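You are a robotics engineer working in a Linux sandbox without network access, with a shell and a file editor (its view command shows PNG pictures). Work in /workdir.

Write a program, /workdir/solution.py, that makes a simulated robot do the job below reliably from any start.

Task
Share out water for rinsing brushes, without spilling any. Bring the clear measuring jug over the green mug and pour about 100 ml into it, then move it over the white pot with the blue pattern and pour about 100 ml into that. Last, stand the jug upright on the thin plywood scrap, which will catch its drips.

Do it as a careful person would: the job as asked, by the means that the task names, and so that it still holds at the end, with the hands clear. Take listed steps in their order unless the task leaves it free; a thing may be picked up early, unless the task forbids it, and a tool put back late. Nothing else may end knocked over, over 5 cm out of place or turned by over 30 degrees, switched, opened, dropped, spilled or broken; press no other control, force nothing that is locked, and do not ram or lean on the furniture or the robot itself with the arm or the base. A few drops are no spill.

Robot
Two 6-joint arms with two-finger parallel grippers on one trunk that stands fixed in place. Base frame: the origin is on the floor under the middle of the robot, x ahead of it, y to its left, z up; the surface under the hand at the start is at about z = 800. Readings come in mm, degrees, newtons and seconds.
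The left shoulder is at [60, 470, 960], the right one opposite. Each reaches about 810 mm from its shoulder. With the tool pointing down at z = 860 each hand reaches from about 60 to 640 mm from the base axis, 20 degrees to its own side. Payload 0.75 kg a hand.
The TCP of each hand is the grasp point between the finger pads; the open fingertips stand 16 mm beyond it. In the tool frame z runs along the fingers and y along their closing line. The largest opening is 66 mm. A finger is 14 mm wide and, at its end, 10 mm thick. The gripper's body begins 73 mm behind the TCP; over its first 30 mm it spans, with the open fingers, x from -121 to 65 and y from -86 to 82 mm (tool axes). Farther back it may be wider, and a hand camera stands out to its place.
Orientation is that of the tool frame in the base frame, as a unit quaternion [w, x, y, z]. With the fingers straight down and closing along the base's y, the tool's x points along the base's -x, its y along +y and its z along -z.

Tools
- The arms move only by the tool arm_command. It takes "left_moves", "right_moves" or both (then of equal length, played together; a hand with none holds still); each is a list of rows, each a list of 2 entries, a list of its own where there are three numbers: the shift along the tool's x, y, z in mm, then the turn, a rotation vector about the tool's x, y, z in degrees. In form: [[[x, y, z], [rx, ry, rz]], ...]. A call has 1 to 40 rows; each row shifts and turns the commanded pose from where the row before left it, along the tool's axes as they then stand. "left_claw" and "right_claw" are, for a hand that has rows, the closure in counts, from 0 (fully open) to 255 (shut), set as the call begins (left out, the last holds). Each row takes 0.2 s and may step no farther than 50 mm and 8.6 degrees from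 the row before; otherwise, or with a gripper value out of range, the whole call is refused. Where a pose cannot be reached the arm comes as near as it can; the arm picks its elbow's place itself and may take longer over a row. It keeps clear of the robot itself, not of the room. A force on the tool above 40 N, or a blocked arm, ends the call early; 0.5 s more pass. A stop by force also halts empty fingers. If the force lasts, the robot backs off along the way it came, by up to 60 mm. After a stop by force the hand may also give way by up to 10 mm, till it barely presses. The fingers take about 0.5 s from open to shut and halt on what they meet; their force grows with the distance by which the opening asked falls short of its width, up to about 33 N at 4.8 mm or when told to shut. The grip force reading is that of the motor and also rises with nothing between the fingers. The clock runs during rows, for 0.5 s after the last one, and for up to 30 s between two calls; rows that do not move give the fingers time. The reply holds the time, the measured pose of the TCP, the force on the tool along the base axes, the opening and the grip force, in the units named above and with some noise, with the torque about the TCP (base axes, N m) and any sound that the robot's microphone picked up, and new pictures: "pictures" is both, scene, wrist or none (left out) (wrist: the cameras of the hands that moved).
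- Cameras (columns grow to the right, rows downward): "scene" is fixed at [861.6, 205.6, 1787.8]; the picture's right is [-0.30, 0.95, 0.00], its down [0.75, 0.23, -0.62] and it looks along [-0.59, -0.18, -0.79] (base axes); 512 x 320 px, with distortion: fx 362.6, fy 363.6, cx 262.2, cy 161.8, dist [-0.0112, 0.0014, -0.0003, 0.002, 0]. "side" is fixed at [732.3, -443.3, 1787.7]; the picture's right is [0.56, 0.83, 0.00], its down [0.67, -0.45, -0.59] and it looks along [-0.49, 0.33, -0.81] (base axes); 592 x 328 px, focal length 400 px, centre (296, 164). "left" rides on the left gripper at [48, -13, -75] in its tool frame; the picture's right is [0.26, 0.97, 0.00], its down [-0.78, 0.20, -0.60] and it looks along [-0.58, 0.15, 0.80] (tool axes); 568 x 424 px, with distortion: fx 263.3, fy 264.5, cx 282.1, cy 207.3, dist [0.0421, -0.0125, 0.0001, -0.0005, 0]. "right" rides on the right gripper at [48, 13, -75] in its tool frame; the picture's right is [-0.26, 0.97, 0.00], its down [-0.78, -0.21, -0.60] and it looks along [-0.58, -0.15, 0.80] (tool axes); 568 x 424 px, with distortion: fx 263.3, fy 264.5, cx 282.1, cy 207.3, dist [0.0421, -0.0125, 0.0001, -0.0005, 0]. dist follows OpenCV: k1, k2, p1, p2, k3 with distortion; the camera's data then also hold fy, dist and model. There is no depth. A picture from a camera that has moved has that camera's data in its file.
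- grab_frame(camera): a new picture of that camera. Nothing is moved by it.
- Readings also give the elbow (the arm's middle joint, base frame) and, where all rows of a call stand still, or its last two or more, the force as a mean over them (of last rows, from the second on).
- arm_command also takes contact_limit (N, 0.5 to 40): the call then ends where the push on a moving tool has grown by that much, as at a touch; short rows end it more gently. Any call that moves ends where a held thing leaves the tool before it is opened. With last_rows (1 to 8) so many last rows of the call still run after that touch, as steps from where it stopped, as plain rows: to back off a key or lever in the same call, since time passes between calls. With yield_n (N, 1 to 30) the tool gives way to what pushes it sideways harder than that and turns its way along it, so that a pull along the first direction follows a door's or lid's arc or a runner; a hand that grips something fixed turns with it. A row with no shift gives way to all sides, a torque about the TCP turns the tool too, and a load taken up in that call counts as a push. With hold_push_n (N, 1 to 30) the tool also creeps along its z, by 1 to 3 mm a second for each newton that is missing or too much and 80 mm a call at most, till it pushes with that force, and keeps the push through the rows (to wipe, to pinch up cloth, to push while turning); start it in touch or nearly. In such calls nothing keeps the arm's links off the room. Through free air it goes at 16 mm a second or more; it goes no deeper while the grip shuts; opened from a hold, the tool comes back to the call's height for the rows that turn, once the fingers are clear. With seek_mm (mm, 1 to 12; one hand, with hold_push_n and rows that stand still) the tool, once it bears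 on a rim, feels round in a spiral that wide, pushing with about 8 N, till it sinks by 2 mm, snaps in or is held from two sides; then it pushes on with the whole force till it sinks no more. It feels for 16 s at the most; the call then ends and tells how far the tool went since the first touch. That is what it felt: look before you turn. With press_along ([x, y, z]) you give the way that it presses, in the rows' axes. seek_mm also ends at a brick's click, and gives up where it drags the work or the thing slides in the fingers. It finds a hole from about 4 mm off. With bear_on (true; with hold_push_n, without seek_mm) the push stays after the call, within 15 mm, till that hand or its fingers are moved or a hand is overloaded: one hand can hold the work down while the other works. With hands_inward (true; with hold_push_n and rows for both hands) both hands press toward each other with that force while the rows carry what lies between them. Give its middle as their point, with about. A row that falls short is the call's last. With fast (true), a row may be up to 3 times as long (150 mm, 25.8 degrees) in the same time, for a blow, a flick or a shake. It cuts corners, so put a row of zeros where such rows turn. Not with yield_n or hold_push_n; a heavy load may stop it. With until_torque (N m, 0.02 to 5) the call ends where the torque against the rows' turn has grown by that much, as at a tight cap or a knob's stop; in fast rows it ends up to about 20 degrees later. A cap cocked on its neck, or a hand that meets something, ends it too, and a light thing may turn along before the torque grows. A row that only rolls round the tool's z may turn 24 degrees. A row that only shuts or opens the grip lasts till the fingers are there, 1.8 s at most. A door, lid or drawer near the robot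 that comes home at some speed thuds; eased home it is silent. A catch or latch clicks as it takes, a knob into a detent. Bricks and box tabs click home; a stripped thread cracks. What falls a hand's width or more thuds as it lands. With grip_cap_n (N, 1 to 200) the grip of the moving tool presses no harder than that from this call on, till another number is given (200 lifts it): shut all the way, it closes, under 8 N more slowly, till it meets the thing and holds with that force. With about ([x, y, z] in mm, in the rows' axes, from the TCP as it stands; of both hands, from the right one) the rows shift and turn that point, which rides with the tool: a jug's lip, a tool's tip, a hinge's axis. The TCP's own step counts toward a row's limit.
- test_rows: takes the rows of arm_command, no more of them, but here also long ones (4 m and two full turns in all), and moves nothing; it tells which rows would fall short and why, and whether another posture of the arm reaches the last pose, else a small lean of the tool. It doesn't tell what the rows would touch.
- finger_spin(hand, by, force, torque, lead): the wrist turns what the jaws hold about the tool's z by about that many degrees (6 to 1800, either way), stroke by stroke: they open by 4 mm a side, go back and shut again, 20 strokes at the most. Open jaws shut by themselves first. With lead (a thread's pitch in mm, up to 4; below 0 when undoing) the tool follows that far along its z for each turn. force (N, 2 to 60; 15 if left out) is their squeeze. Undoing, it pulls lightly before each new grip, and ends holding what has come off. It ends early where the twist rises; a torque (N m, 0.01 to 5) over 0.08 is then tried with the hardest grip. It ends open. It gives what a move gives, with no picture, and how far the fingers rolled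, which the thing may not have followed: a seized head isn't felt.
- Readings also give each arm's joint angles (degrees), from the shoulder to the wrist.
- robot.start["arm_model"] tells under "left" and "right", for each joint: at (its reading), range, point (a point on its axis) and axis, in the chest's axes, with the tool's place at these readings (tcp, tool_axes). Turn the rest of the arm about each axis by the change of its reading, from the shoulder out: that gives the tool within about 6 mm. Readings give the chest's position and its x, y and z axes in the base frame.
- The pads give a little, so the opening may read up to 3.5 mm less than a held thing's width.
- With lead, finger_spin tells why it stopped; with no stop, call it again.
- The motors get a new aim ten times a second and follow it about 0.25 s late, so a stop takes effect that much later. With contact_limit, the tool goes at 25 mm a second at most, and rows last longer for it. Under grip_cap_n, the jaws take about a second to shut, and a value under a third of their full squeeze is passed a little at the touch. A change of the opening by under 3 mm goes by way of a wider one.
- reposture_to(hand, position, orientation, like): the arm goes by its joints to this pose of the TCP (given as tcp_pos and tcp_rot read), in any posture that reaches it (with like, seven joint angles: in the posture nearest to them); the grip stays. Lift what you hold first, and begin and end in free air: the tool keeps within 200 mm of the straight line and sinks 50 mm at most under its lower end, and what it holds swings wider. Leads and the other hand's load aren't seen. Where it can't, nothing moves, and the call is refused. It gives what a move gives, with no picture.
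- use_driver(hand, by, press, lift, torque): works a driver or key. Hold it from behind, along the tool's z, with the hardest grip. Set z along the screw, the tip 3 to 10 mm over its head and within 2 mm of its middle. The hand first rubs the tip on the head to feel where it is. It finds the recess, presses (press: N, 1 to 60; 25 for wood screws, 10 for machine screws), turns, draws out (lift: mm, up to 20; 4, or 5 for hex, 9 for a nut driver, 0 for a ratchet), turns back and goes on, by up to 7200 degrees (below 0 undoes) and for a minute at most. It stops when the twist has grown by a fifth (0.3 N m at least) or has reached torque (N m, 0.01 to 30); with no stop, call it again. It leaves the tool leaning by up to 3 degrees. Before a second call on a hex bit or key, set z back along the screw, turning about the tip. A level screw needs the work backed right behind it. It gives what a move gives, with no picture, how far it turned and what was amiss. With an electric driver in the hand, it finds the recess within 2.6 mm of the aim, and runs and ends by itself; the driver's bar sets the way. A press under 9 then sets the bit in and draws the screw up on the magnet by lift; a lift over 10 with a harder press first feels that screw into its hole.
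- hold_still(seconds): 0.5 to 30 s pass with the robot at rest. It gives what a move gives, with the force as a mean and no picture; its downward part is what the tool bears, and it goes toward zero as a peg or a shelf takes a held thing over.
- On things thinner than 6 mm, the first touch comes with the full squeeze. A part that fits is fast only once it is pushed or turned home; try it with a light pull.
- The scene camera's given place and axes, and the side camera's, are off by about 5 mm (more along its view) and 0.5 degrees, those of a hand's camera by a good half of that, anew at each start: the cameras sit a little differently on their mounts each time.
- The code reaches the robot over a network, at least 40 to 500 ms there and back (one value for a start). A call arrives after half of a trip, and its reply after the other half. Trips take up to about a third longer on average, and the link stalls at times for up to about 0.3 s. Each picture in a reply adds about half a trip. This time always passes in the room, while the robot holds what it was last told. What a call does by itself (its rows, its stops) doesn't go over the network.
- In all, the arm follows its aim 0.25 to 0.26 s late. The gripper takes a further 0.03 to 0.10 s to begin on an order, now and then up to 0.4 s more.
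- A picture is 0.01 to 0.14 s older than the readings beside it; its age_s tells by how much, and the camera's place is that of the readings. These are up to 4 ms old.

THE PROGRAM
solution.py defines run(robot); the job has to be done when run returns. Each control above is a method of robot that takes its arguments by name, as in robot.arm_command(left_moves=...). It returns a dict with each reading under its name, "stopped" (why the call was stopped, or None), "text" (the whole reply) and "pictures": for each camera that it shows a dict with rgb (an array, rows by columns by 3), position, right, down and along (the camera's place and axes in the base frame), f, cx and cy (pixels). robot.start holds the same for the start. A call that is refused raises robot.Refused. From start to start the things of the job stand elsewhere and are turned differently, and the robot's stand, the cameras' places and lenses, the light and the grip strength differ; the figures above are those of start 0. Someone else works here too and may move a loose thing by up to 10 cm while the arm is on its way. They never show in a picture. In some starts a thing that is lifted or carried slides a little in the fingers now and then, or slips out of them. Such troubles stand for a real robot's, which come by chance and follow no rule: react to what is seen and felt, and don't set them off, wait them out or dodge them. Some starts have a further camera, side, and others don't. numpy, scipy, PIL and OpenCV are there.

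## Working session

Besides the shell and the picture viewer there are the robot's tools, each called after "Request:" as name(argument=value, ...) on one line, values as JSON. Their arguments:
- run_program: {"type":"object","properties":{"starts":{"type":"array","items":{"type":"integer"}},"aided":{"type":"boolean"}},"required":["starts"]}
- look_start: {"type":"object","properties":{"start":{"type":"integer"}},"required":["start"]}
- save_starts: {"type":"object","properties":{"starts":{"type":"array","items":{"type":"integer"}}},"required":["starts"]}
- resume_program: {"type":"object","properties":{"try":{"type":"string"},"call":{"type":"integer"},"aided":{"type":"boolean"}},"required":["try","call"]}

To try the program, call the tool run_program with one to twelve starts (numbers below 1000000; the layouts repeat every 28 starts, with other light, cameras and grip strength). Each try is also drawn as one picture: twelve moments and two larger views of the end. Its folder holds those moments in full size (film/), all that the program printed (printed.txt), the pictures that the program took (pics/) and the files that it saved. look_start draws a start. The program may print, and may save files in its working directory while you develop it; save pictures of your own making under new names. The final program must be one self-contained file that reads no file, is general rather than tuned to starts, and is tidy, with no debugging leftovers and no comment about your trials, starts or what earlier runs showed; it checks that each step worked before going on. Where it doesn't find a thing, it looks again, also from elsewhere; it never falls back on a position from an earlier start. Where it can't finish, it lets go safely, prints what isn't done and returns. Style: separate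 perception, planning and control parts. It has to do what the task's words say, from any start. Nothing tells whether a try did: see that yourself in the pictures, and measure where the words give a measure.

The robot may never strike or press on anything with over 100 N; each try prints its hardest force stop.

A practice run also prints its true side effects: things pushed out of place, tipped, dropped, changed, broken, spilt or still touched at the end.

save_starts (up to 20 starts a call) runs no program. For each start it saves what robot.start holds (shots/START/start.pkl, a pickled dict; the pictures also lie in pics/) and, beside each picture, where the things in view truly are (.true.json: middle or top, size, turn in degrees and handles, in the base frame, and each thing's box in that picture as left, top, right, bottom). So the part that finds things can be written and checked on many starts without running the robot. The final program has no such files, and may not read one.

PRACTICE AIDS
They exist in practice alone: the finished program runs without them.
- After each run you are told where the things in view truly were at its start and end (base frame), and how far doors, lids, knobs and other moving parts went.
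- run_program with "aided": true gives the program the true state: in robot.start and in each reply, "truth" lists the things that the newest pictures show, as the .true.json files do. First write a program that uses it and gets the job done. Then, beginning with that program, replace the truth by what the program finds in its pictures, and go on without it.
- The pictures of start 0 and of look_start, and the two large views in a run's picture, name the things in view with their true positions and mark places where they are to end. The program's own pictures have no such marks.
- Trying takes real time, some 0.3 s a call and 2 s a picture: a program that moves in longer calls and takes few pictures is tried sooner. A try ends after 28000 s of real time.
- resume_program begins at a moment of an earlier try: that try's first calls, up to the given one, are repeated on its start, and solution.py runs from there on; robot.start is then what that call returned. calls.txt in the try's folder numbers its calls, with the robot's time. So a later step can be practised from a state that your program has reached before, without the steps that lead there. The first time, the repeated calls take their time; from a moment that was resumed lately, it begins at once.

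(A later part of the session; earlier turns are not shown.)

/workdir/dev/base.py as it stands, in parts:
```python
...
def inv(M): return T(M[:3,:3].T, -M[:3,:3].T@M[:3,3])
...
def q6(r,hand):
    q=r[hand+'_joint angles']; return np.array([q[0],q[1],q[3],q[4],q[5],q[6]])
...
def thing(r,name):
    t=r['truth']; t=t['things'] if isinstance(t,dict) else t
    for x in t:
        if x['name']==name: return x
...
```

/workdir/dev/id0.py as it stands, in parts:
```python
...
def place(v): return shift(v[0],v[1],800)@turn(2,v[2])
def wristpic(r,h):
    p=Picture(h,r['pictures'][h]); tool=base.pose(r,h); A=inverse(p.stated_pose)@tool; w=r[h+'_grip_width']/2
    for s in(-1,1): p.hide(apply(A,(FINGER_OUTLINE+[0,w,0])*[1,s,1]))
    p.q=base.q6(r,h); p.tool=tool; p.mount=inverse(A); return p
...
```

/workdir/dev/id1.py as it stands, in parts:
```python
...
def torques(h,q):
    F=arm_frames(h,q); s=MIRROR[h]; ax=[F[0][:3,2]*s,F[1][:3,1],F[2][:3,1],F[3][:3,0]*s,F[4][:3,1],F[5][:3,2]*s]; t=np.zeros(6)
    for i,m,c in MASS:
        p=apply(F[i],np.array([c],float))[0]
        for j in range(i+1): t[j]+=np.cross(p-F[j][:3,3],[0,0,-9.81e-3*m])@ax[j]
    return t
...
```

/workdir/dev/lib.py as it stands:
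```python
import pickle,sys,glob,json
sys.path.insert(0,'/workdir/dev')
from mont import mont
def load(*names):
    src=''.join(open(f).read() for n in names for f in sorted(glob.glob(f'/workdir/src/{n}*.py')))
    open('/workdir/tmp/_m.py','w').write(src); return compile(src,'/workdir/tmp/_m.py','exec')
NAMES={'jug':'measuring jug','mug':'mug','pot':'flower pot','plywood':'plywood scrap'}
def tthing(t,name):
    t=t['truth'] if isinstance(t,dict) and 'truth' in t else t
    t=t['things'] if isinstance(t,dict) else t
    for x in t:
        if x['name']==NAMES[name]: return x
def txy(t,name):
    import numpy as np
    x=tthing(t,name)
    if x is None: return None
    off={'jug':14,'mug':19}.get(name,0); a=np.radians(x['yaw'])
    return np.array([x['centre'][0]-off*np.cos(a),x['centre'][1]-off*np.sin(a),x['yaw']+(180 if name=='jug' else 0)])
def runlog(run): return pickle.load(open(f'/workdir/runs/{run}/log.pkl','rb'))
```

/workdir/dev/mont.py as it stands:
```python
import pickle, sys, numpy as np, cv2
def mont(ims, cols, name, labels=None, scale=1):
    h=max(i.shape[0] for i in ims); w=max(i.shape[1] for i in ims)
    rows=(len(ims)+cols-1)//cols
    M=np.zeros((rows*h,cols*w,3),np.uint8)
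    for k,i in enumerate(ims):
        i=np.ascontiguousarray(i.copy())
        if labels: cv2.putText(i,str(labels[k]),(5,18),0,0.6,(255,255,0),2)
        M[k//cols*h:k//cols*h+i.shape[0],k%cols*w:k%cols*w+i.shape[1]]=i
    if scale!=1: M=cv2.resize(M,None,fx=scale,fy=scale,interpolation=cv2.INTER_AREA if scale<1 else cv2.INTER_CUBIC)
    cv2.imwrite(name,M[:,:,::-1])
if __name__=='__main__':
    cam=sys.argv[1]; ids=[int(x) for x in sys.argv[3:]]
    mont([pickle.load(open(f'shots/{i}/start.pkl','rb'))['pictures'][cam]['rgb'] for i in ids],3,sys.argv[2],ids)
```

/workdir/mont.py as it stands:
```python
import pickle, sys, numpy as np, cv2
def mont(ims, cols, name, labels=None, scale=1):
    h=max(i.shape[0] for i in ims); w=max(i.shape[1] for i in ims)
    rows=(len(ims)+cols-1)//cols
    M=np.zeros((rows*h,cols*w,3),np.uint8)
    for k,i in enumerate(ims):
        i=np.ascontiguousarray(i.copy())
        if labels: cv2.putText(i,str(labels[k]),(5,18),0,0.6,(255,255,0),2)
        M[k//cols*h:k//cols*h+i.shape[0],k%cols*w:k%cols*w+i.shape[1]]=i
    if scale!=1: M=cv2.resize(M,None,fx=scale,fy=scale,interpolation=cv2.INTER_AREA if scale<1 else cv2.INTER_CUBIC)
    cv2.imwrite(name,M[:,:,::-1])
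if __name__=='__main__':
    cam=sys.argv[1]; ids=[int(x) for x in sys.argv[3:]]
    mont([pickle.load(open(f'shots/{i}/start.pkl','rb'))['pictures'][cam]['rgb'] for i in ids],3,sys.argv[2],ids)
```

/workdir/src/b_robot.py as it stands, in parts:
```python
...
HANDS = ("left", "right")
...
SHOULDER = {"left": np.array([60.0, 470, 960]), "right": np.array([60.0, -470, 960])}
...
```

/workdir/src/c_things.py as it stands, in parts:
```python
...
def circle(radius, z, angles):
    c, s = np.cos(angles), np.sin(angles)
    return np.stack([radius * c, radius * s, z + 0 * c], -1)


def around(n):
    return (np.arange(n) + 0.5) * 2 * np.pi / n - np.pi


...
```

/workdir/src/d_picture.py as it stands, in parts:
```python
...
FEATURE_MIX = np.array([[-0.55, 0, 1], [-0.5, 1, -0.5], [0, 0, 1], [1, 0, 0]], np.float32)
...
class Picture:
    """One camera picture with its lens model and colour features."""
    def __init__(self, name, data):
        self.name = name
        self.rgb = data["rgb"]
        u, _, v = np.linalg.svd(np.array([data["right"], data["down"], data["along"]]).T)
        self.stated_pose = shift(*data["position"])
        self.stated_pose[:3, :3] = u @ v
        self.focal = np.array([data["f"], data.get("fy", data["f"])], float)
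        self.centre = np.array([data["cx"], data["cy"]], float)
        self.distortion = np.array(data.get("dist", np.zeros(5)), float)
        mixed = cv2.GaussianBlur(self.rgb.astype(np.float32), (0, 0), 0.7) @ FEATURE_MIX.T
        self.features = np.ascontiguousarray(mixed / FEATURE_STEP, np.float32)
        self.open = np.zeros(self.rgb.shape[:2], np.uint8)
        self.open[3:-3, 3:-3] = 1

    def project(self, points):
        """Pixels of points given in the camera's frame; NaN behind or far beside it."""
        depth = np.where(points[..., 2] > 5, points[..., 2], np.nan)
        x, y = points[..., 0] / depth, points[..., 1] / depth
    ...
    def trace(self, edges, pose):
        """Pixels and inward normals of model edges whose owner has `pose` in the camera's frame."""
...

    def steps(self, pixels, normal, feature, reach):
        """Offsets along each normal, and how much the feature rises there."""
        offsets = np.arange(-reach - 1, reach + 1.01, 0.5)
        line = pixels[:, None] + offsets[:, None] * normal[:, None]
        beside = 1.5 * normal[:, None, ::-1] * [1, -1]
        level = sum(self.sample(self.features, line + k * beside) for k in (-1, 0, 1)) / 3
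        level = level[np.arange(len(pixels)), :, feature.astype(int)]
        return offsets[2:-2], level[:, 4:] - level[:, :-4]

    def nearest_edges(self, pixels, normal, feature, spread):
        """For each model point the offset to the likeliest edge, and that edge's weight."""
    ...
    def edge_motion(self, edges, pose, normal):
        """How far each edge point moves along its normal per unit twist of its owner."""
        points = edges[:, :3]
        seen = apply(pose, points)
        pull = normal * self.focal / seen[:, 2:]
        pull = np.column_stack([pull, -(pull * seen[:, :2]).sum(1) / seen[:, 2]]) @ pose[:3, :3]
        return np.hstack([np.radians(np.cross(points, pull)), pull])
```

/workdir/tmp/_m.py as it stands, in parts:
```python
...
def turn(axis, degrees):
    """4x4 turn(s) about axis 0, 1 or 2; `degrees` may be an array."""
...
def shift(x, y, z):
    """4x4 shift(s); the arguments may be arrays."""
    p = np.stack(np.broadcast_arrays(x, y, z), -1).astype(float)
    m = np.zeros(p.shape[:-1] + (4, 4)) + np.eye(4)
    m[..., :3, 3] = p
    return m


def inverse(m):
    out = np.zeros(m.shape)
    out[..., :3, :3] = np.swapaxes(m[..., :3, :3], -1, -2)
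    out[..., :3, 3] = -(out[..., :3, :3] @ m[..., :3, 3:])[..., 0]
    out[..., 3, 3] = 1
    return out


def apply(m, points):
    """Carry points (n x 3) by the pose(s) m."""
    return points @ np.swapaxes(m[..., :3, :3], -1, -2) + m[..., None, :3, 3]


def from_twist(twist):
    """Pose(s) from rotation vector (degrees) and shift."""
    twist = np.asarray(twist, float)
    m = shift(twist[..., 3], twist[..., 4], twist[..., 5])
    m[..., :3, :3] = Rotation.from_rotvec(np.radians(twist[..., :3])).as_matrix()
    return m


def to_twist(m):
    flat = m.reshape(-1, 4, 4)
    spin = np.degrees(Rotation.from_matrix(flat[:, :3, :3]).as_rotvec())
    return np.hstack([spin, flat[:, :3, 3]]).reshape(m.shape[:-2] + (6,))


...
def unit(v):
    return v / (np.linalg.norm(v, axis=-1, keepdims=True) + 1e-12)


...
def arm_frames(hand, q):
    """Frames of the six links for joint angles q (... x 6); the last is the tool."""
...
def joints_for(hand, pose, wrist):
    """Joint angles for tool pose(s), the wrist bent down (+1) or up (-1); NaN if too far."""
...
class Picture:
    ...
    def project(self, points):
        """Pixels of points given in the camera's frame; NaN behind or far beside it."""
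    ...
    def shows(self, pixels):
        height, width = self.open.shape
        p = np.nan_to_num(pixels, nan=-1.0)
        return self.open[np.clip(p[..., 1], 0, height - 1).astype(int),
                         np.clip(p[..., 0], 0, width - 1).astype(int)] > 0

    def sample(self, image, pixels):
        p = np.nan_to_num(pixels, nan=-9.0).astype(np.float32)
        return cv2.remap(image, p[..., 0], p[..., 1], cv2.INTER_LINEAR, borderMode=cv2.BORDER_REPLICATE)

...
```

View /workdir/tmp/a.png

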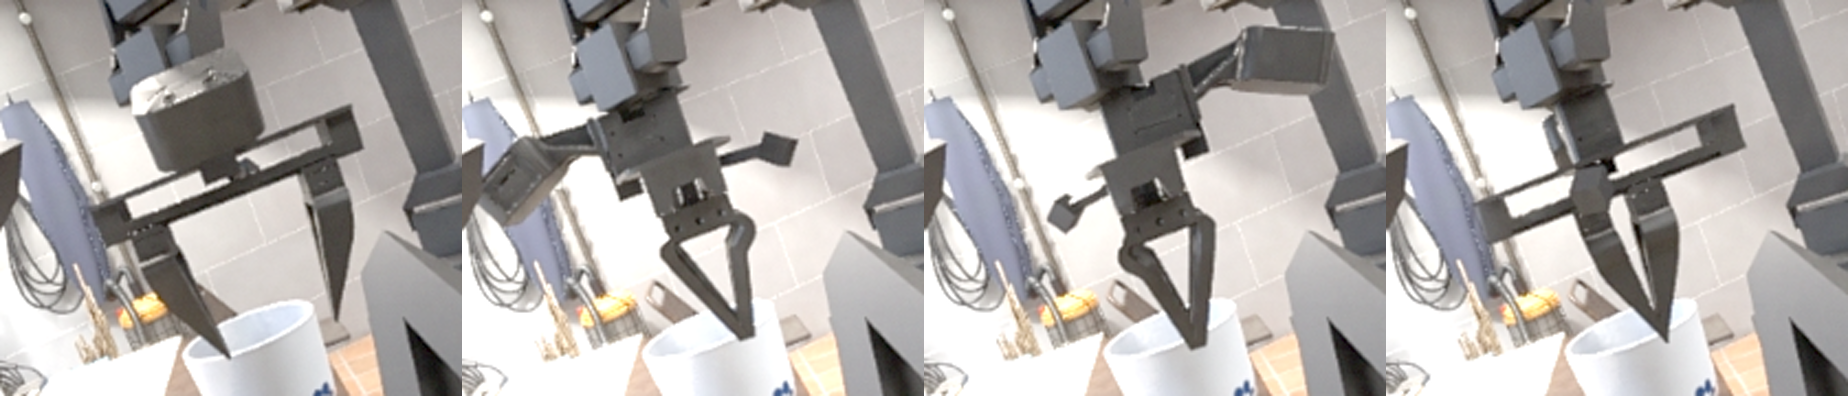

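```bash
cd /workdir/dev; python - <<'E'
import re
s=open('/workdir/src/c_things.py').read()
s=re.sub(r"G = dict\(.*?\)\n\n","G = dict(R1=59.7,R0=49.8,rho=3.7,S=11.6,sw=0.31,hx=94.6,hb=132.5,hr=16.6,hend=42,hy=11,ht=6.2,\n mr=38.9,mrho=7.7,mring=39,mz=94.6,mhx=71.1,mhz=55,mha=31,mhb=31,mht=4.6,mhy=7.2,pr=82.4,pz=123,pr1=82.2,pr0=73.6,prho=27,pl=85.6,pw=57.4,ph=6,pn=4.2)\n\n",s,count=1,flags=re.S)
open('/workdir/src/c_things.py','w').write(s)
E
cat > w1.py <<'E'
from id0 import *
D=pickle.load(open('id2.pkl','rb')); ims=[];lab=[]
for d in D:
    g=d['good'].get('jug')
    if not g: continue
    p=wristpic(d['r'],d['h']); A=inverse(d['C'])@d['objs']['jug']; eye=inverse(A)[:3,3]; v=eye-[0,0,30]; dist=np.linalg.norm(v); el=math.degrees(math.asin(v[2]/dist))
    u=p.project(apply(A,np.vstack([circle(52,40,around(12)),circle(50,0,around(12))])))
    if dist>420 or not p.shows(u).all(): continue
    # virtual upright camera looking at the water
    z=unit(-v); x=unit(np.cross(z,[0,0,1])); y=np.cross(z,x); s=np.linspace(-80,80,240); X,Y=np.meshgrid(s,s-15)
    P=np.array([0,0,30])+X[...,None]*x+Y[...,None]*y; uu=p.project(P@A[:3,:3].T+A[:3,3]); im=p.sample(p.rgb,uu)
    ims.append((el,(255*np.clip(im/210.,0,1)**.8).astype(np.uint8),f"{d['run'][-2:]}/{d['k']} {el:.0f} {dist:.0f}"))
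ims.sort(key=lambda e:e[0]); print(len(ims)); ims=ims[:32]
mont([e[1] for e in ims],8,'/workdir/tmp/a.png',[e[2] for e in ims])
E
python w1.py
```

```text
26
```

View /workdir/tmp/a.png

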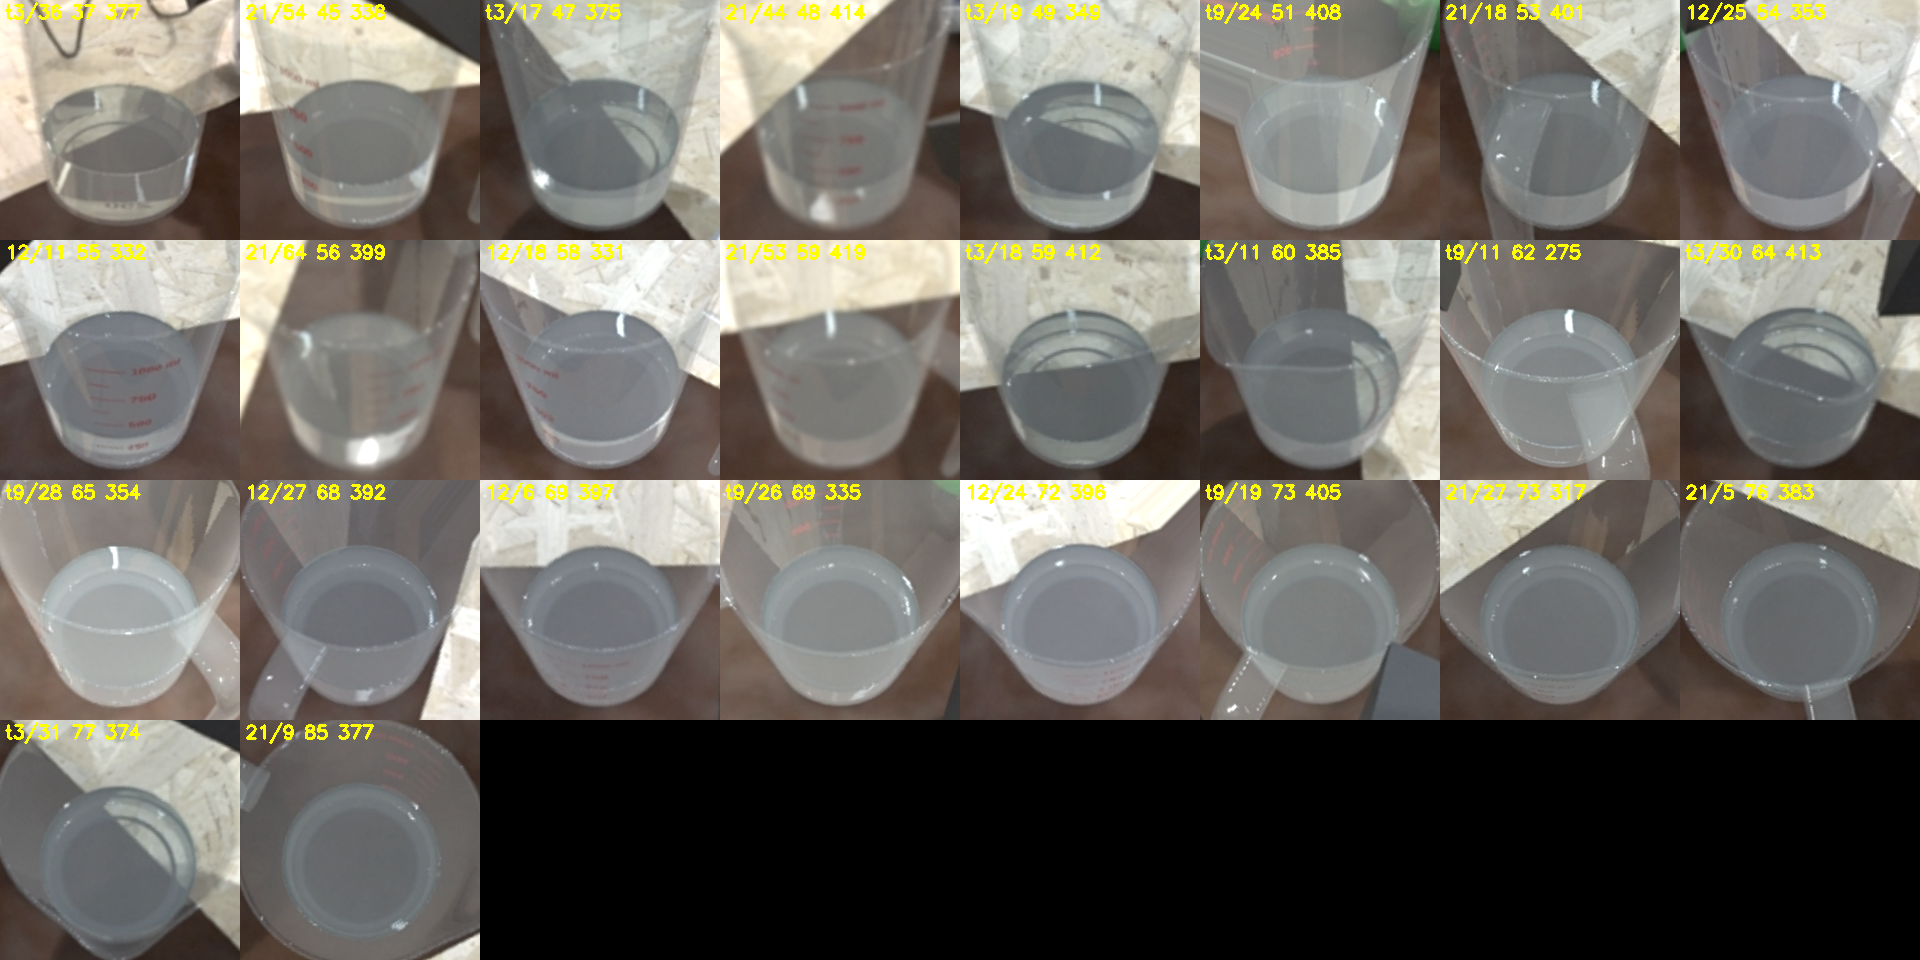

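```bash
cd /workdir/dev; cat > f1.py <<'E'
from id1 import *
np.set_printoptions(suppress=True,linewidth=200,precision=2)
def load_tau(h,q,c,m):
    F=arm_frames(h,q); s=MIRROR[h]; ax=[F[0][:3,2]*s,F[1][:3,1],F[2][:3,1],F[3][:3,0]*s,F[4][:3,1],F[5][:3,2]*s]
    return np.array([np.cross(c-F[j][:3,3],[0,0,-9.81e-3*m])@ax[j] for j in range(6)])
for run,hs in (('009_start21',HANDS),('009_start3',HANDS),('009_start12',HANDS),('009_start9',['right']),('008_start9',['right']),('008_start14',['right'])):
  log=runlog(run)
  for h in hs:
    rows=[]; qp=None
    for tag,cmd,r in log[1:]:
        if h+'_tcp_pos' not in r: continue
        q=base.q6(r,h); c=[joints_for(h,cmd[h],w) for w in(1,-1)]; qc=min(c,key=lambda s:np.abs(s-q).sum())
        if tag=='cal' and qp is not None and np.abs(qc-qp).max()>3 and abs(q[4])>15:
            t=tthing(r,'jug') if 'truth' in r else None
            lt=load_tau(h,q,np.array(t['centre']),.42) if run[:3]=='008' and t else np.zeros(6)
            rows.append((q-qc,qc-qp,torques(h,q),lt))
        qp=qc
    E,Dq,T,L=map(np.array,zip(*rows)); out=[]
    for j in range(6):
        ok=abs(Dq[:,j])>4; A=np.c_[np.ones(len(E)),np.sign(Dq[:,j]),L[:,j] if run[:3]=='008' else T[:,j]][ok]; x=np.linalg.lstsq(A,E[ok,j],rcond=None)[0]
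        out.append(f"{x[0]:5.2f} {x[1]:5.2f} {x[2]:5.2f} ({np.std(E[ok,j]-A@x):.2f})")
    print(run[2:],h[0],' | '.join(out))
E
python f1.py
```

```text
9_start21 l -0.09  0.10  0.00 (0.28) | -0.86 -0.93  0.17 (0.31) |  0.82 -0.37 -0.13 (0.41) |  0.09 -0.15 -1.19 (0.55) | -0.04 -0.12  0.14 (0.25) | -0.08 -0.21  0.19 (0.41)
9_start21 r -0.10  0.06  0.00 (0.28) | -0.41 -0.80  0.13 (0.23) |  0.19 -0.31 -0.01 (0.34) | -0.13 -0.13 -0.94 (0.42) |  0.14 -0.30 -0.52 (0.27) | -0.10 -0.12 -1.16 (0.47)
9_start3 l -0.31  0.15  0.00 (0.34) | -0.57 -0.90  0.14 (0.32) |  3.50 -0.27 -0.79 (0.48) |  0.16 -0.04 -1.50 (0.50) |  0.01 -0.23 -0.19 (0.37) | -0.12 -0.10  0.49 (0.66)
9_start3 r  0.08 -0.02  0.00 (0.28) | -0.31 -0.79  0.12 (0.30) | -0.10 -0.32  0.01 (0.47) |  0.01 -0.13 -0.38 (0.41) |  0.18 -0.20 -0.40 (0.28) |  0.15 -0.09  2.12 (0.38)
9_start12 l -0.29  0.05  0.00 (0.28) | -0.67 -0.95  0.15 (0.26) | -1.86 -0.48  0.50 (0.19) |  0.43 -0.06 -0.75 (0.47) |  0.28 -0.22 -0.47 (0.23) | -0.44 -0.13  1.50 (0.49)
9_start12 r -0.04 -0.01  0.00 (0.27) | -0.90 -0.95  0.24 (0.22) | -1.65 -0.30  0.40 (0.35) |  0.07 -0.11 -0.22 (0.44) |  0.32 -0.08 -0.71 (0.20) | -0.11 -0.19  5.06 (0.29)
9_start9 r -0.37 -0.01  0.00 (0.41) | -0.63 -1.09  0.20 (0.21) |  0.91 -0.45 -0.20 (0.24) |  0.36 -0.08 -0.26 (0.42) |  0.05 -0.18  0.29 (0.31) | -0.26 -0.16 -5.49 (0.39)
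8_start9 r -0.75 -0.05  0.00 (0.43) | -0.97 -0.96  1.13 (0.33) | -0.84 -0.38  0.38 (0.40) |  0.85 -0.07  0.70 (0.51) |  0.34 -0.24  0.41 (0.32) | -0.60 -0.16  4.02 (0.37)
8_start14 r -0.44 -0.01  0.00 (0.33) | -0.68 -0.90  0.93 (0.31) | -0.40 -0.39  0.13 (0.49) |  0.42 -0.07  0.84 (0.43) |  0.29 -0.23  0.33 (0.33) | -0.42 -0.20  4.44 (0.25)
```

```bash
cd /workdir/src; cat >> b_robot.py <<'E'


def hand_balls(opening):
    """Balls (x, y, z, radius) that fill the hand, in the tool frame; the first eight are fingers."""
    half = opening / 2
    fingers = [(0, side * (half + out), z, r) for side in (-1, 1)
               for out, z, r in ((3, 10, 6), (5, -6, 11), (9, -28, 19), (13, -54, 26))]
    rail = [(x, y, -88, 16) for x in (-9, 9) for y in (-68, -45, -15, 15, 45, 68)]
    fittings = [(54, -10, -82, 15), (54, 10, -82, 15), (-50, 0, -130, 22),
                (-92, -10, -118, 31), (-92, 10, -118, 31), (0, 0, -125, 40), (0, 0, -165, 40)]
    return np.array(fingers + rail + fittings, float)


FOREARM_BALLS = np.array([(x, 0, 0, 42) for x in range(0, 301, 50)], float)
UPPER_ARM_BALLS = np.array([(0, 0, z, 48) for z in range(0, 301, 60)], float)


def arm_balls(frames, opening):
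    """Balls (... x n x 4) that fill the hand, the forearm and the upper arm, in that order."""
    parts = []
    for link, balls in ((5, hand_balls(opening)), (2, FOREARM_BALLS), (1, UPPER_ARM_BALLS)):
        centres = apply(frames[link], balls[:, :3])
        parts.append(np.concatenate([centres, 0 * centres[..., :1] + balls[:, 3:]], -1))
    return np.concatenate(parts, -2)
E
cat > c_things.py <<'E'


# =============================================================================
# Models of the things (origin: middle of the foot; jug spout and mug handle on +x)
# =============================================================================

TABLE_Z = 800.0
CLEAR, GREEN, PALE, TAN = range(4)      # colour features in which an edge may show

JUG_HEIGHT, JUG_FOOT, JUG_TOP, JUG_SPOUT = 145.0, 49.8, 59.7, 11.6
JUG_FLOOR, JUG_WALL = 3.0, 1.8
HANDLE_X, HANDLE_TOP, HANDLE_END, HANDLE_BEND = -94.6, 132.5, 42.0, 16.6
HANDLE_WIDTH, HANDLE_THICKNESS = 22.0, 12.0
LIP = np.array([JUG_TOP + JUG_SPOUT, 0, JUG_HEIGHT])
MUG_RADIUS, MUG_HEIGHT = 39.0, 95.0
POT_RADIUS, POT_HEIGHT = 82.3, 125.0
PLYWOOD_SIZE = (171.2, 114.8, 6.0)

# Upright cylinders (x, radius, height) that contain each thing.
SOLIDS = {"jug": [(0, 61, 146), (58, 14, 146), (-72, 13, 139), (-90, 13, 139)],
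          "mug": [(0, 40, 95), (50, 12, 91), (66, 12, 82)],
          "pot": [(0, 84, 125)],
          "plywood": []}


def circle(radius, z, angles):
    c, s = np.cos(angles), np.sin(angles)
    return np.stack([radius * c, radius * s, z + 0 * c], -1)


def around(n):
    return (np.arange(n) + 0.5) * 2 * np.pi / n - np.pi


def jug_radius(z):
    return JUG_FOOT + (JUG_TOP - JUG_FOOT) * z / JUG_HEIGHT


def jug_rim(angles, spout=JUG_SPOUT):
    return circle(JUG_TOP + spout * np.exp(-(angles / 0.31) ** 2), JUG_HEIGHT, angles)


def edge(points, along, inward, feature):
    """Rows of: point, direction of the edge, direction to its bright side, feature."""
    return np.column_stack([points, along, inward, np.full(len(points), feature)])


def ring_edge(points, feature):
    along = unit(np.roll(points, -1, 0) - np.roll(points, 1, 0))
    return edge(points, along, along[:, [1, 0, 2]] * [-1, 1, 0], feature)


def body_edge(eye, foot_radius, top_radius, height, corner, feature, n):
    """Silhouette of a tapered, round body with a rounded foot, seen from `eye`."""
    taper = (top_radius - foot_radius) / height
    rows = []
    reach = (foot_radius + taper * eye[2]) / (math.hypot(eye[0], eye[1]) + 1e-9)
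    z = np.linspace(corner, height, n + 2)[1:-1]
    for side in (-1, 1) if abs(reach) < 0.97 else ():
        a = np.full(n, math.atan2(eye[1], eye[0]) + side * math.acos(reach))
        out = circle(1, 0, a)
        rows.append(edge(circle(foot_radius + taper * z, z, a), out * taper + [0, 0, 1], -out, feature))
    a = around(4 * n)
    out = circle(1, 0, a)
    core = circle(foot_radius + taper * corner - corner, corner, a)
    across, up = ((eye - core) * out).sum(1), eye[2] - corner
    slope = np.arctan2(up, across) - np.arccos(np.minimum(corner / np.hypot(across, up), 1))
    normal = out * np.cos(slope)[:, None] + np.sin(slope)[:, None] * [0, 0, 1]
    foot = edge(core + corner * normal, circle(1, 0, a + np.pi / 2), -normal, feature)
    return np.vstack(rows + [foot[(slope < -taper) & (slope > -np.pi / 2)]])


def handle_edge(eye, x, z, half_width, half_thickness, feature):
    """Silhouette of an oval bar that runs through the points (x, 0, z)."""
    spine = np.stack([x, 0 * x, z], -1)
    along = unit(np.gradient(spine, axis=0))
    flat = along[:, ::-1] * [-1, 0, 1]
    normal = unit(np.cross(along, eye - spine))
    a, b = half_width * normal[:, 1:2], half_thickness * (normal * flat).sum(1, keepdims=True)
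    offset = (half_width * a * [0, 1, 0] + half_thickness * b * flat) / (np.hypot(a, b) + 1e-9)
    side_on = np.abs((along * unit(eye - spine)).sum(1)) < 0.97
    return np.vstack([edge(spine + s * offset, along, -s * normal, feature)[side_on] for s in (-1, 1)])


def clear_of_body(eye, edges, radius, height):
    """The edges whose line of sight misses an upright cylinder on the origin."""
    points = edges[:, :3]
    ray = points[:, None] + np.linspace(-160, 160, 41)[:, None] * unit(eye - points)[:, None]
    inside = (np.hypot(ray[..., 0], ray[..., 1]) < radius) & (np.abs(ray[..., 2] - height / 2) < height / 2)
    return edges[~inside.any(1)]


def jug_edges(eye, plain):
    """Edges to be seen from `eye`; `plain` leaves out what depends on the thing's turn."""
    a = around(60)
    rim = ring_edge(jug_rim(a, 0 if plain else JUG_SPOUT), CLEAR)
    far = (circle(1, (JUG_FOOT - JUG_TOP) / JUG_HEIGHT, a) * (eye - rim[:, :3])).sum(1) < 0
    body = body_edge(eye, JUG_FOOT, JUG_TOP, JUG_HEIGHT, 3.7, CLEAR, 14)
    if plain:
        return np.vstack([rim[far], body])
    under_spout = (np.abs(body[:, 1]) < 0.75 * body[:, 0]) & (body[:, 2] > 80)
    bend = np.linspace(0, np.pi / 2, 5)[1:-1]
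    x0, z0 = HANDLE_X + HANDLE_BEND, HANDLE_TOP - HANDLE_BEND
    x = np.r_[np.linspace(-63, x0, 5), x0 - HANDLE_BEND * np.sin(bend), np.full(11, HANDLE_X)]
    z = np.r_[np.full(5, HANDLE_TOP), z0 + HANDLE_BEND * np.cos(bend), np.linspace(z0, HANDLE_END + 6, 11)]
    handle = handle_edge(eye, x, z, HANDLE_WIDTH / 2, HANDLE_THICKNESS / 2, CLEAR)
    return np.vstack([rim[far], body[~under_spout], handle])


def mug_edges(eye, plain):
    rows = [ring_edge(circle(MUG_RADIUS, MUG_HEIGHT - 0.4, around(40)), PALE),
            body_edge(eye, MUG_RADIUS, MUG_RADIUS, MUG_HEIGHT, 7.7, GREEN, 9)]
    if not plain:
        a = np.linspace(-1.25, 1.25, 11)
        handle = handle_edge(eye, 40.1 + 31 * np.cos(a), 55 + 31 * np.sin(a), 7.2, 4.6, GREEN)
        rows.append(clear_of_body(eye, handle, MUG_RADIUS + 2, MUG_HEIGHT))
    return np.vstack(rows)


def pot_edges(eye, plain):
    return np.vstack([ring_edge(circle(POT_RADIUS, POT_HEIGHT - 2, around(60)), CLEAR),
                      body_edge(eye, 73.6, POT_RADIUS, POT_HEIGHT - 5, 27, CLEAR, 9)])


def plywood_edges(eye, plain):
    length, width, thickness = PLYWOOD_SIZE
    rows = []
    for quarter, (reach, half) in enumerate([(length / 2, width / 2), (width / 2, length / 2)] * 2):
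        frame = turn(2, 90 * quarter)
        y = np.linspace(6 - half, half - 6, round(half / 4))
        z = thickness if eye @ frame[:3, 0] < reach else 0.7 * thickness
        points = apply(frame, np.stack([reach + 0 * y, y, z + 0 * y], -1))
        rows.append(edge(points, 0 * points + frame[:3, 1], 0 * points - frame[:3, 0], TAN))
    return np.vstack(rows)


EDGES = {"mug": mug_edges, "plywood": plywood_edges, "pot": pot_edges, "jug": jug_edges}
E
python - <<'E'
s=open('/workdir/src/d_picture.py').read()
s=s.replace('''        self.open = np.zeros(self.rgb.shape[:2], np.uint8)
        self.open[3:-3, 3:-3] = 1
''','''        self.open = np.zeros(self.rgb.shape[:2], np.uint8)
        self.open[3:-3, 3:-3] = 1
        soft = cv2.GaussianBlur(self.features, (0, 0), 1.0)
        slope = np.stack([cv2.Sobel(soft, cv2.CV_32F, *d) / 3 for d in ((1, 0), (0, 1))], -1)
        self.slope = slope / (np.linalg.norm(slope, axis=-1, keepdims=True) + 0.5)
''')
s=s.replace('''    def steps(self''','''    def agreement(self, pixels, normal, feature, moves):
        """How well the edges match the picture, summed, after each move (n x 2, pixels)."""
        height, width = self.open.shape
        x, y = (np.rint(pixels[:, k:k + 1] + moves[:, k]).astype(np.int32) for k in (0, 1))
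        index = np.clip(y, 0, height - 1) * width + np.clip(x, 0, width - 1)
        slope = self.slope.reshape(-1, 2)[index * len(FEATURE_MIX) + feature.astype(np.int32)[:, None]]
        match = slope[..., 0] * normal[:, :1] + slope[..., 1] * normal[:, 1:]
        return (np.maximum(match, 0) ** 3 * self.open.ravel()[index]).sum(0)

    def steps(self''')
open('/workdir/src/d_picture.py','w').write(s)
E
cat > e_belief.py <<'E'


@dataclass
class View:
    """The edges of one thing as a camera should see them."""
    pose: np.ndarray        # of the thing in the camera's frame
    edges: np.ndarray
    pixels: np.ndarray
    normal: np.ndarray
    contrast: np.ndarray    # 0..1, how plainly each edge should show


@dataclass
class Fit:
    """A thing's pose in one picture."""
    twist: np.ndarray       # from the expected pose
    information: np.ndarray
    matched: float          # edge points that lie on an edge of the picture
    expected: float         # edge points that should

    @property
    def share(self):
        return self.matched / max(self.expected, 1.0)


def spread_of(degrees, millimetres):
    return np.array([degrees] * 3 + [millimetres] * 3, float)


class Belief:
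    """Kalman estimate of the things' poses and of the errors of arms and cameras."""

    PRIORS = {**{hand + " joints": np.array([1.0, 0.4, 0.4, 3.5, 1.8, 2.4]) for hand in HANDS},
              **{hand + " base": spread_of(0.3, 5) for hand in HANDS},
              **{hand: spread_of(0.25, 2.7) for hand in HANDS},
              "scene": spread_of(0.4, 6), "side": spread_of(0.4, 6), "shake": spread_of(0.1, 0.7),
              **{name: np.ones(6) for name in EDGES}}
    MODEL_NOISE = np.diag(spread_of(0.25, 0.5) ** 2)
    SCATTER = np.random.default_rng(0).normal(size=(30, 6)) * (np.arange(30) > 0)[:, None]

    def __init__(self):
        self.slot = {name: slice(6 * i, 6 * i + 6) for i, name in enumerate(self.PRIORS)}
        self.x = np.zeros(6 * len(self.slot))
        self.cov = np.diag(np.concatenate(list(self.PRIORS.values())) ** 2)
        self.anchor = {}        # pose of each known thing; of the held jug, in the tool frame
        self.unturned = set()   # round things whose turn is not known yet
        self.holder = None
        self.joints, self.opening = {}, {}
        self.overview = None    # a fixed camera's picture, for the table's brightness

    # --- poses ---------------------------------------------------------------

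    def mounting(self, hand, x=None):
        x = self.x if x is None else x
        return shift(*SHOULDER[hand]) @ from_twist(x[..., self.slot[hand + " base"]]) @ shift(*-SHOULDER[hand])

    def frames(self, hand, q, x=None):
        """True link frames of an arm whose joints read q."""
        x = self.x if x is None else x
        base = self.mounting(hand, x)
        return [base @ f for f in arm_frames(hand, q + x[..., self.slot[hand + " joints"]])]

    def tool(self, hand, q=None, x=None):
        return self.frames(hand, self.joints[hand] if q is None else q, x)[-1]

    def solve(self, hand, pose, wrist):
        """Joint readings at which the tool truly has `pose`."""
        return joints_for(hand, inverse(self.mounting(hand)) @ pose, wrist) - self.x[self.slot[hand + " joints"]]

    def balls(self, hand, q=None, opening=None):
        return arm_balls(self.frames(hand, self.joints[hand] if q is None else q),
                         self.opening[hand] if opening is None else opening)

    def camera(self, picture, x=None, q=None):
        x = self.x if x is None else x
        pose = picture.stated_pose
        if picture.name in HANDS:
            pose = self.tool(picture.name, picture.joints if q is None else q, x) @ picture.mount
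        return pose @ from_twist(x[..., self.slot[picture.name]] + x[..., self.slot["shake"]])

    def pose(self, name, x=None):
        x = self.x if x is None else x
        pose = self.anchor[name] @ from_twist(x[..., self.slot[name]])
        return self.tool(self.holder, None, x) @ pose if name == "jug" and self.holder else pose

    def grip(self):
        """Pose of the held jug in the tool frame."""
        return self.anchor["jug"] @ from_twist(self.x[self.slot["jug"]])

    def slope(self, function):
        """A pose-valued function of the state, and its twist per unit of each state."""
        poses = function(self.x + np.vstack([0 * self.x, 0.01 * np.eye(len(self.x))]))
        return poses[0], to_twist(inverse(poses[0]) @ poses[1:]).T / 0.01

    def relation(self, picture, name, q=None):
        return self.slope(lambda x: inverse(self.camera(picture, x, q)) @ self.pose(name, x))

    # --- changes -------------------------------------------------------------

    def forget(self, name, cov):
        s = self.slot[name]
        self.x[s] = self.cov[s] = self.cov[:, s] = 0
        self.cov[s, s] = cov

    def stand(self, name, x, y, yaw, place_sd, yaw_sd, z=TABLE_Z):
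        """Believe that a thing stands upright at about this place."""
        self.anchor[name] = shift(x, y, z) @ turn(2, yaw)
        self.forget(name, np.diag(np.square([0.1, 0.1, yaw_sd, place_sd, place_sd, 0.3])))

    def correct(self, slope, twist, information):
        """Take in a measured twist, given with its (possibly singular) information."""
        pull = self.cov @ slope.T
        prior = slope @ pull + self.MODEL_NOISE
        self.x += pull @ np.linalg.solve(prior, twist)
        self.cov -= pull @ np.linalg.solve(information @ prior + np.eye(6), information) @ pull.T
        self.cov = (self.cov + self.cov.T) / 2

    # --- what a camera should see ----------------------------------------------

    def blockers(self, picture, name):
        """Balls that may hide the named thing from this camera."""
        balls = [self.balls(hand) for hand in HANDS if hand != picture.name]
        for other, radius, z in (("mug", 45, 50), ("pot", 82, 68)):
            if other != name and other in self.anchor:
                balls.append([[*(self.pose(other)[:3, 3] + [0, 0, z]), radius]])
        return np.vstack(balls)

    def darkness(self, eye, points):
        """0..1: how dark the table is behind each point."""
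        if self.overview is None:
            return np.ones(len(points))
        picture, camera, bright = self.overview
        ray = points - eye
        spots = points + ray * ((TABLE_Z - points[:, 2:]) / np.minimum(ray[:, 2:], -1))
        pixels = picture.project(apply(inverse(camera), spots))
        dark = 1 - 0.8 * picture.sample(bright, pixels[:, None])[:, 0]
        return np.where(picture.shows(pixels) & (spots[:, 0] < 700), dark, 0.4)

    def view(self, picture, name, pose, world, blockers, plain=False):
        """The visible edges of a thing at `pose` in the camera's frame and `world` in the room."""
        eye = inverse(pose)[:3, 3]
        edges = EDGES[name](eye, plain or name in self.unturned)
        pixels, normal = picture.trace(edges, pose)
        eye, points = apply(world, eye[None]), apply(world, edges[:, :3])
        ray, to_ball = unit(points - eye), blockers[:, :3] - eye
        along = ray @ to_ball.T
        in_line = ((to_ball ** 2).sum(1) - along ** 2 < blockers[:, 3] ** 2) & (along > 0)
        hidden = (in_line & (along < np.linalg.norm(points - eye, axis=1)[:, None] + 8)).any(1)
        keep = picture.shows(pixels) & np.isfinite(normal).all(1) & ~hidden
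        contrast = np.ones(len(edges))
        if name == "jug" and keep.any():
            contrast = np.minimum(self.darkness(eye, points), np.where(in_line.any(1), 0.4, 1))
        return View(pose, edges[keep], pixels[keep], normal[keep], contrast[keep])

    # --- measuring ---------------------------------------------------------------

    def fit(self, picture, name):
        """Find a thing near where it is believed to be. Returns the Fit and its slope."""
        pose, slope = self.relation(picture, name)
        prior = slope @ self.cov @ slope.T + self.MODEL_NOISE
        world, blockers = self.pose(name), self.blockers(picture, name)

        def view_at(twist):
            move = from_twist(twist)
            return self.view(picture, name, pose @ move, world @ move, blockers)

        fits = [self._refine(picture, view_at, twist, prior)
                for twist in self._guesses(picture, view_at, prior)]
        stiffness = np.linalg.inv(prior)
        return max(fits, key=lambda f: f.matched - 0.5 * f.twist @ stiffness @ f.twist), slope

    def _guesses(self, picture, view_at, prior):
        """The best few twists from scattering the pose and sliding it over the picture."""
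        view = view_at(np.zeros(6))
        if len(view.edges) < 12:
            return [np.zeros(6)]
        motion = picture.edge_motion(view.edges, view.pose, view.normal)
        if np.einsum("ij,jk,ik->i", motion, prior, motion).max() < 1.5 ** 2:
            return [np.zeros(6)]
        middle = np.tile(view.edges[:, :3].mean(0), (2, 1))
        slide = picture.edge_motion(middle, view.pose, np.eye(2))
        slide_cov = slide @ prior @ slide.T
        gain = prior @ slide.T @ np.linalg.inv(slide_cov)
        reach = min(60, math.ceil(3.5 * math.sqrt(slide_cov.diagonal().max())))
        steps = np.arange(-reach, reach + 1, 1 + reach // 12)
        moves = np.stack(np.meshgrid(steps, steps), -1).reshape(-1, 2)
        unlikely = 0.25 * np.einsum("ij,jk,ik->i", moves, np.linalg.inv(slide_cov), moves)
        found = []
        for twist in self.SCATTER @ np.linalg.cholesky(prior).T:
            twist = twist - gain @ slide @ twist
            view = view_at(twist)
            score = picture.agreement(view.pixels, view.normal, view.edges[:, 9], moves) - unlikely
            found.append((score.max(), twist + gain @ moves[score.argmax()]))
        return [twist for _, twist in sorted(found, key=lambda f: -f[0])[:4]]

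    @staticmethod
    def _refine(picture, view_at, twist, prior):
        stiffness = np.linalg.inv(prior)
        for spread in (2.5, 2.5, 2, 1.5, 1.5, 1, 1, 1):
            view = view_at(twist)
            if len(view.edges) < 12:
                return Fit(twist, np.zeros((6, 6)), 0, 0)
            offset, found = picture.nearest_edges(view.pixels, view.normal, view.edges[:, 9], spread)
            motion = picture.edge_motion(view.edges, view.pose, view.normal)
            noise = 0.65 * spread
            weight = found * view.contrast / (noise ** 2 + offset ** 2)
            information = motion.T @ (weight[:, None] * motion)
            twist = twist + np.linalg.solve(information + stiffness,
                                            motion.T @ (weight * offset) - stiffness @ twist)
        on_edge = (np.abs(offset) < 0.9) & (found > 0.3)
        return Fit(twist, information, float(on_edge @ view.contrast), float(view.contrast.sum()))

    def search(self, picture, name, tiles, yaws, plain, half=30, step=4):
        """Scores, places and yaws of the best stand in each square tile of the table."""
        camera, blockers = inverse(self.camera(picture)), self.blockers(picture, name)
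        steps = np.arange(-half, half + 1, step)
        cells = np.stack([*np.meshgrid(steps, steps), np.full((len(steps),) * 2, 40)], -1).reshape(-1, 3)
        found = []
        for (x, y), yaw in itertools.product(tiles, yaws):
            world = shift(x, y, TABLE_Z) @ turn(2, yaw)
            view = self.view(picture, name, camera @ world, world, blockers, plain)
            if len(view.edges) < 20:
                continue
            spots = picture.project(apply(camera, np.vstack([[0, 0, 40], cells]) + world[:3, 3]))
            score = picture.agreement(view.pixels, view.normal, view.edges[:, 9],
                                      np.nan_to_num(spots[1:] - spots[0], nan=999))
            found.append((score.max(), *(cells[score.argmax(), :2] + [x, y]), yaw))
        return sorted(found, reverse=True)
E
cd ../dev; cat > t1.py <<'E'
from lib import *
exec(load('a','b','c','d_','e_'))
import base,time
np.set_printoptions(suppress=True,linewidth=200,precision=1)
for s in range(0,40):
    r=pickle.load(open(f'/workdir/shots/{s}/start.pkl','rb')); t=json.load(open(f'/workdir/shots/{s}/pics/000_scene.true.json'))
    b=Belief()
    for h in HANDS: b.joints[h]=base.q6(r,h); b.opening[h]=66
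    out=[]; t0=time.time()
    for c in ('scene','side'):
        p=Picture(c,r['pictures'][c]); tiles=[(x,y) for x in range(240,661,60) for y in range(-620,450,60)]
        for n in EDGES:
            F=b.search(p,n,tiles,range(0,180,10) if n=='plywood' else [0],True)
            tr=txy(t,n); d=[math.hypot(f[1]-tr[0],f[2]-tr[1]) for f in F]
            good=max([f[0] for f,e in zip(F,d) if e<25]+[0]); bad=max([f[0] for f,e in zip(F,d) if e>50]+[0])
            out.append(f"{n[:3]} {good:3.0f}/{bad:3.0f}{'!' if bad>good*.9 else ' '}")
    print(s,' '.join(out),round(time.time()-t0,1))
E
python t1.py
```

```text
0 mug  42/ 14  ply  45/ 22  pot  71/ 21  jug  39/ 45! mug  54/ 16  ply  45/ 25  pot  66/ 27  jug  44/ 37  12.9
1 mug  37/ 15  ply  44/ 20  pot  69/ 26  jug  55/ 46  mug  46/ 15  ply  46/ 25  pot  72/ 27  jug  63/ 40  13.4
2 mug  45/ 13  ply  31/ 19  pot  68/ 28  jug  57/ 46  mug  53/ 13  ply  29/ 25  pot  51/ 26  jug  65/ 29  13.9
3 mug  38/ 11  ply  44/ 19  pot  48/ 21  jug  35/ 37! mug  51/ 16  ply  38/ 25  pot  61/ 34  jug  32/ 43! 17.3
4 mug  50/ 14  ply  37/ 23  pot  66/ 28  jug  54/ 45  mug  47/ 13  ply  46/ 23  pot  46/ 29  jug  46/ 40  15.1
5 mug  41/ 14  ply  41/ 20  pot  71/ 29  jug  45/ 51! mug  26/ 12  ply  44/ 20  pot  76/ 25  jug  31/ 43! 13.3
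6 mug  37/ 13  ply  34/ 18  pot  61/ 23  jug  53/ 42  mug  37/ 13  ply  40/ 25  pot  52/ 26  jug  54/ 41  14.5
7 mug  43/ 13  ply  40/ 21  pot  66/ 24  jug  49/ 41  mug  40/ 14  ply  43/ 25  pot  43/ 30  jug  48/ 44! 13.8
8 mug  51/ 15  ply  42/ 23  pot  56/ 34  jug  62/ 36  mug  35/ 13  ply  39/ 19  pot  53/ 28  jug  57/ 42  12.8
9 mug  49/ 15  ply  40/ 19  pot  62/ 24  jug  53/ 41  mug  53/ 16  ply  39/ 25  pot  54/ 26  jug  59/ 32  12.9
10 mug  41/ 12  ply  41/ 23  pot  68/ 22  jug  25/ 44! mug  46/ 14  ply  40/ 24  pot  75/ 29  jug  29/ 38! 12.4
11 mug  52/ 14  ply  40/ 24  pot  62/ 25  jug  52/ 32  mug  33/ 11  ply  40/ 17  pot  51/ 23  jug  47/ 41  13.7
12 mug  35/ 12  ply  39/ 24  pot  67/ 25  jug  56/ 46  mug  48/ 14  ply  33/ 25  pot  47/ 24  jug  61/ 31  13.5
13 mug  39/ 13  ply  38/ 18  pot  69/ 24  jug  54/ 43  mug  53/ 15  ply  34/ 25  pot  71/ 31  jug  51/ 42  12.6
14 mug  38/ 12  ply  34/ 20  pot  59/ 21  jug  44/ 38  mug  39/ 15  ply  38/ 25  pot  65/ 28  jug  58/ 43  13.5
15 mug  47/ 15  ply  45/ 24  pot  61/ 26  jug  57/ 38  mug  39/ 13  ply  44/ 24  pot  53/ 25  jug  45/ 41! 19.1
16 mug  38/ 15  ply  33/ 18  pot  66/ 22  jug  48/ 42  mug  52/ 17  ply  40/ 24  pot  68/ 30  jug  51/ 44  13.5
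17 mug  49/ 14  ply  46/ 27  pot  68/ 23  jug  45/ 48! mug  53/ 16  ply  40/ 25  pot  66/ 28  jug  54/ 44  13.3
18 mug  49/ 15  ply  42/ 27  pot  66/ 33  jug  65/ 44  mug  33/ 13  ply  39/ 18  pot  71/ 26  jug  50/ 48! 12.2
19 mug  41/ 15  ply  39/ 22  pot  67/ 23  jug  51/ 48! mug  47/ 15  ply  38/ 28  pot  65/ 24  jug  56/ 36  12.9
20 mug  42/ 13  ply  42/ 20  pot  67/ 30  jug  52/ 48! mug  53/ 15  ply  43/ 26  pot  67/ 27  jug  62/ 40  13.1
21 mug  43/ 12  ply  41/ 18  pot  68/ 24  jug  52/ 44  mug  55/ 17  ply  30/ 23  pot  68/ 30  jug  56/ 40  12.6
22 mug  32/ 14  ply  46/ 26  pot  70/ 31  jug  58/ 45  mug  47/ 12  ply  47/ 24  pot  70/ 23  jug  58/ 36  13.8
23 mug  46/ 13  ply  45/ 20  pot  67/ 25  jug  52/ 48! mug  52/ 14  ply  45/ 26  pot  57/ 26  jug  55/ 35  14.1
24 mug  52/ 14  ply  45/ 26  pot  65/ 30  jug  50/ 40  mug  41/ 12  ply  42/ 23  pot  55/ 28  jug  55/ 42  16.2
25 mug  35/ 11  ply  35/ 18  pot  50/ 23  jug  41/ 43! mug  45/ 15  ply  38/ 26  pot  67/ 23  jug  45/ 40  16.8
26 mug  47/ 16  ply  35/ 22  pot  70/ 29  jug  51/ 45  mug  46/ 16  ply  42/ 23  pot  70/ 32  jug  52/ 52! 18.5
27 mug  50/ 18  ply  37/ 24  pot  68/ 23  jug  58/ 42  mug  36/ 12  ply  27/ 25! pot  46/ 32  jug  52/ 42  19.2
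28 mug  47/ 13  ply  43/ 19  pot  66/ 23  jug  41/ 49! mug  53/ 15  ply  45/ 26  pot  57/ 24  jug  48/ 34  15.1
29 mug  39/ 12  ply  36/ 18  pot  67/ 27  jug  55/ 48  mug  34/ 17  ply  42/ 24  pot  62/ 28  jug  43/ 38  14.4
30 mug  35/ 13  ply  35/ 21  pot  65/ 23  jug  51/ 48! mug  54/ 16  ply  37/ 25  pot  74/ 34  jug  49/ 41  13.4
31 mug  46/ 13  ply  43/ 18  pot  63/ 23  jug  45/ 43! mug  51/ 14  ply  45/ 26  pot  63/ 27  jug  46/ 43! 13.5
32 mug  41/ 12  ply  39/ 23  pot  42/ 29  jug  48/ 40  mug  51/ 15  ply  41/ 25  pot  66/ 26  jug  60/ 37  12.8
33 mug  31/ 14  ply  44/ 19  pot  69/ 27  jug  34/ 44! mug  51/ 14  ply  42/ 25  pot  72/ 30  jug  41/ 38! 12.3
34 mug  33/ 13  ply  35/ 18  pot  55/ 24  jug  52/ 39  mug  51/ 17  ply  41/ 24  pot  60/ 30  jug  58/ 39  13.8
35 mug  43/ 13  ply  44/ 22  pot  50/ 28  jug  48/ 41  mug  50/ 15  ply  46/ 25  pot  48/ 35  jug  59/ 32  13.2
36 mug  42/ 12  ply  35/ 19  pot  68/ 24  jug  55/ 41  mug  55/ 14  ply  39/ 22  pot  48/ 29  jug  58/ 26  13.3
37 mug  52/ 17  ply  38/ 24  pot  66/ 30  jug  59/ 43  mug  47/ 13  ply  44/ 19  pot  62/ 24  jug  56/ 38  14.2
38 mug  49/ 13  ply  42/ 20  pot  68/ 25  jug  27/ 43! mug  49/ 16  ply  30/ 24  pot  59/ 22  jug  38/ 30  13.8
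39 mug  36/ 12  ply  34/ 18  pot  59/ 25  jug  45/ 37  mug  36/ 14  ply  41/ 24  pot  58/ 25  jug  41/ 40! 17.6
```

```bash
cd /workdir/dev; cat > t2.py <<'E'
from lib import *
exec(load('a','b','c','d_','e_'))
import base
ims=[]
for s,c in((22,'side'),(4,'scene'),(10,'side'),(0,'scene')):
    r=pickle.load(open(f'/workdir/shots/{s}/start.pkl','rb')); p=Picture(c,r['pictures'][c]); K=inverse(p.stated_pose); im=cv2.resize(p.rgb,None,fx=1.6,fy=1.6,interpolation=cv2.INTER_CUBIC)
    def ln(a,b,col=(255,0,0)):
        u=p.project(apply(K,np.linspace(a,b,40)))*1.6+.3
        for v in u[np.isfinite(u).all(1)]: cv2.circle(im,(int(v[0]),int(v[1])),1,col,-1)
    for x in(100,150,200): ln([x,-600,833],[x,600,833])
    ln([-100,0,833],[-100,0,1300],(0,255,0)); ln([0,0,833],[0,0,1300],(0,255,255))
    for h in HANDS:
        B=arm_balls(arm_frames(h,base.q6(r,h)),66); X=apply(K,B[:,:3]); u=p.project(X)*1.6
        for v,x,b in zip(u,X,B): cv2.circle(im,(int(v[0]),int(v[1])),int(b[3]/x[2]*p.focal[0]*1.6),(255,255,0),1)
    ims.append(im)
mont(ims,2,'/workdir/tmp/a.png')
E
python t2.py
```

```text
(no output)
```

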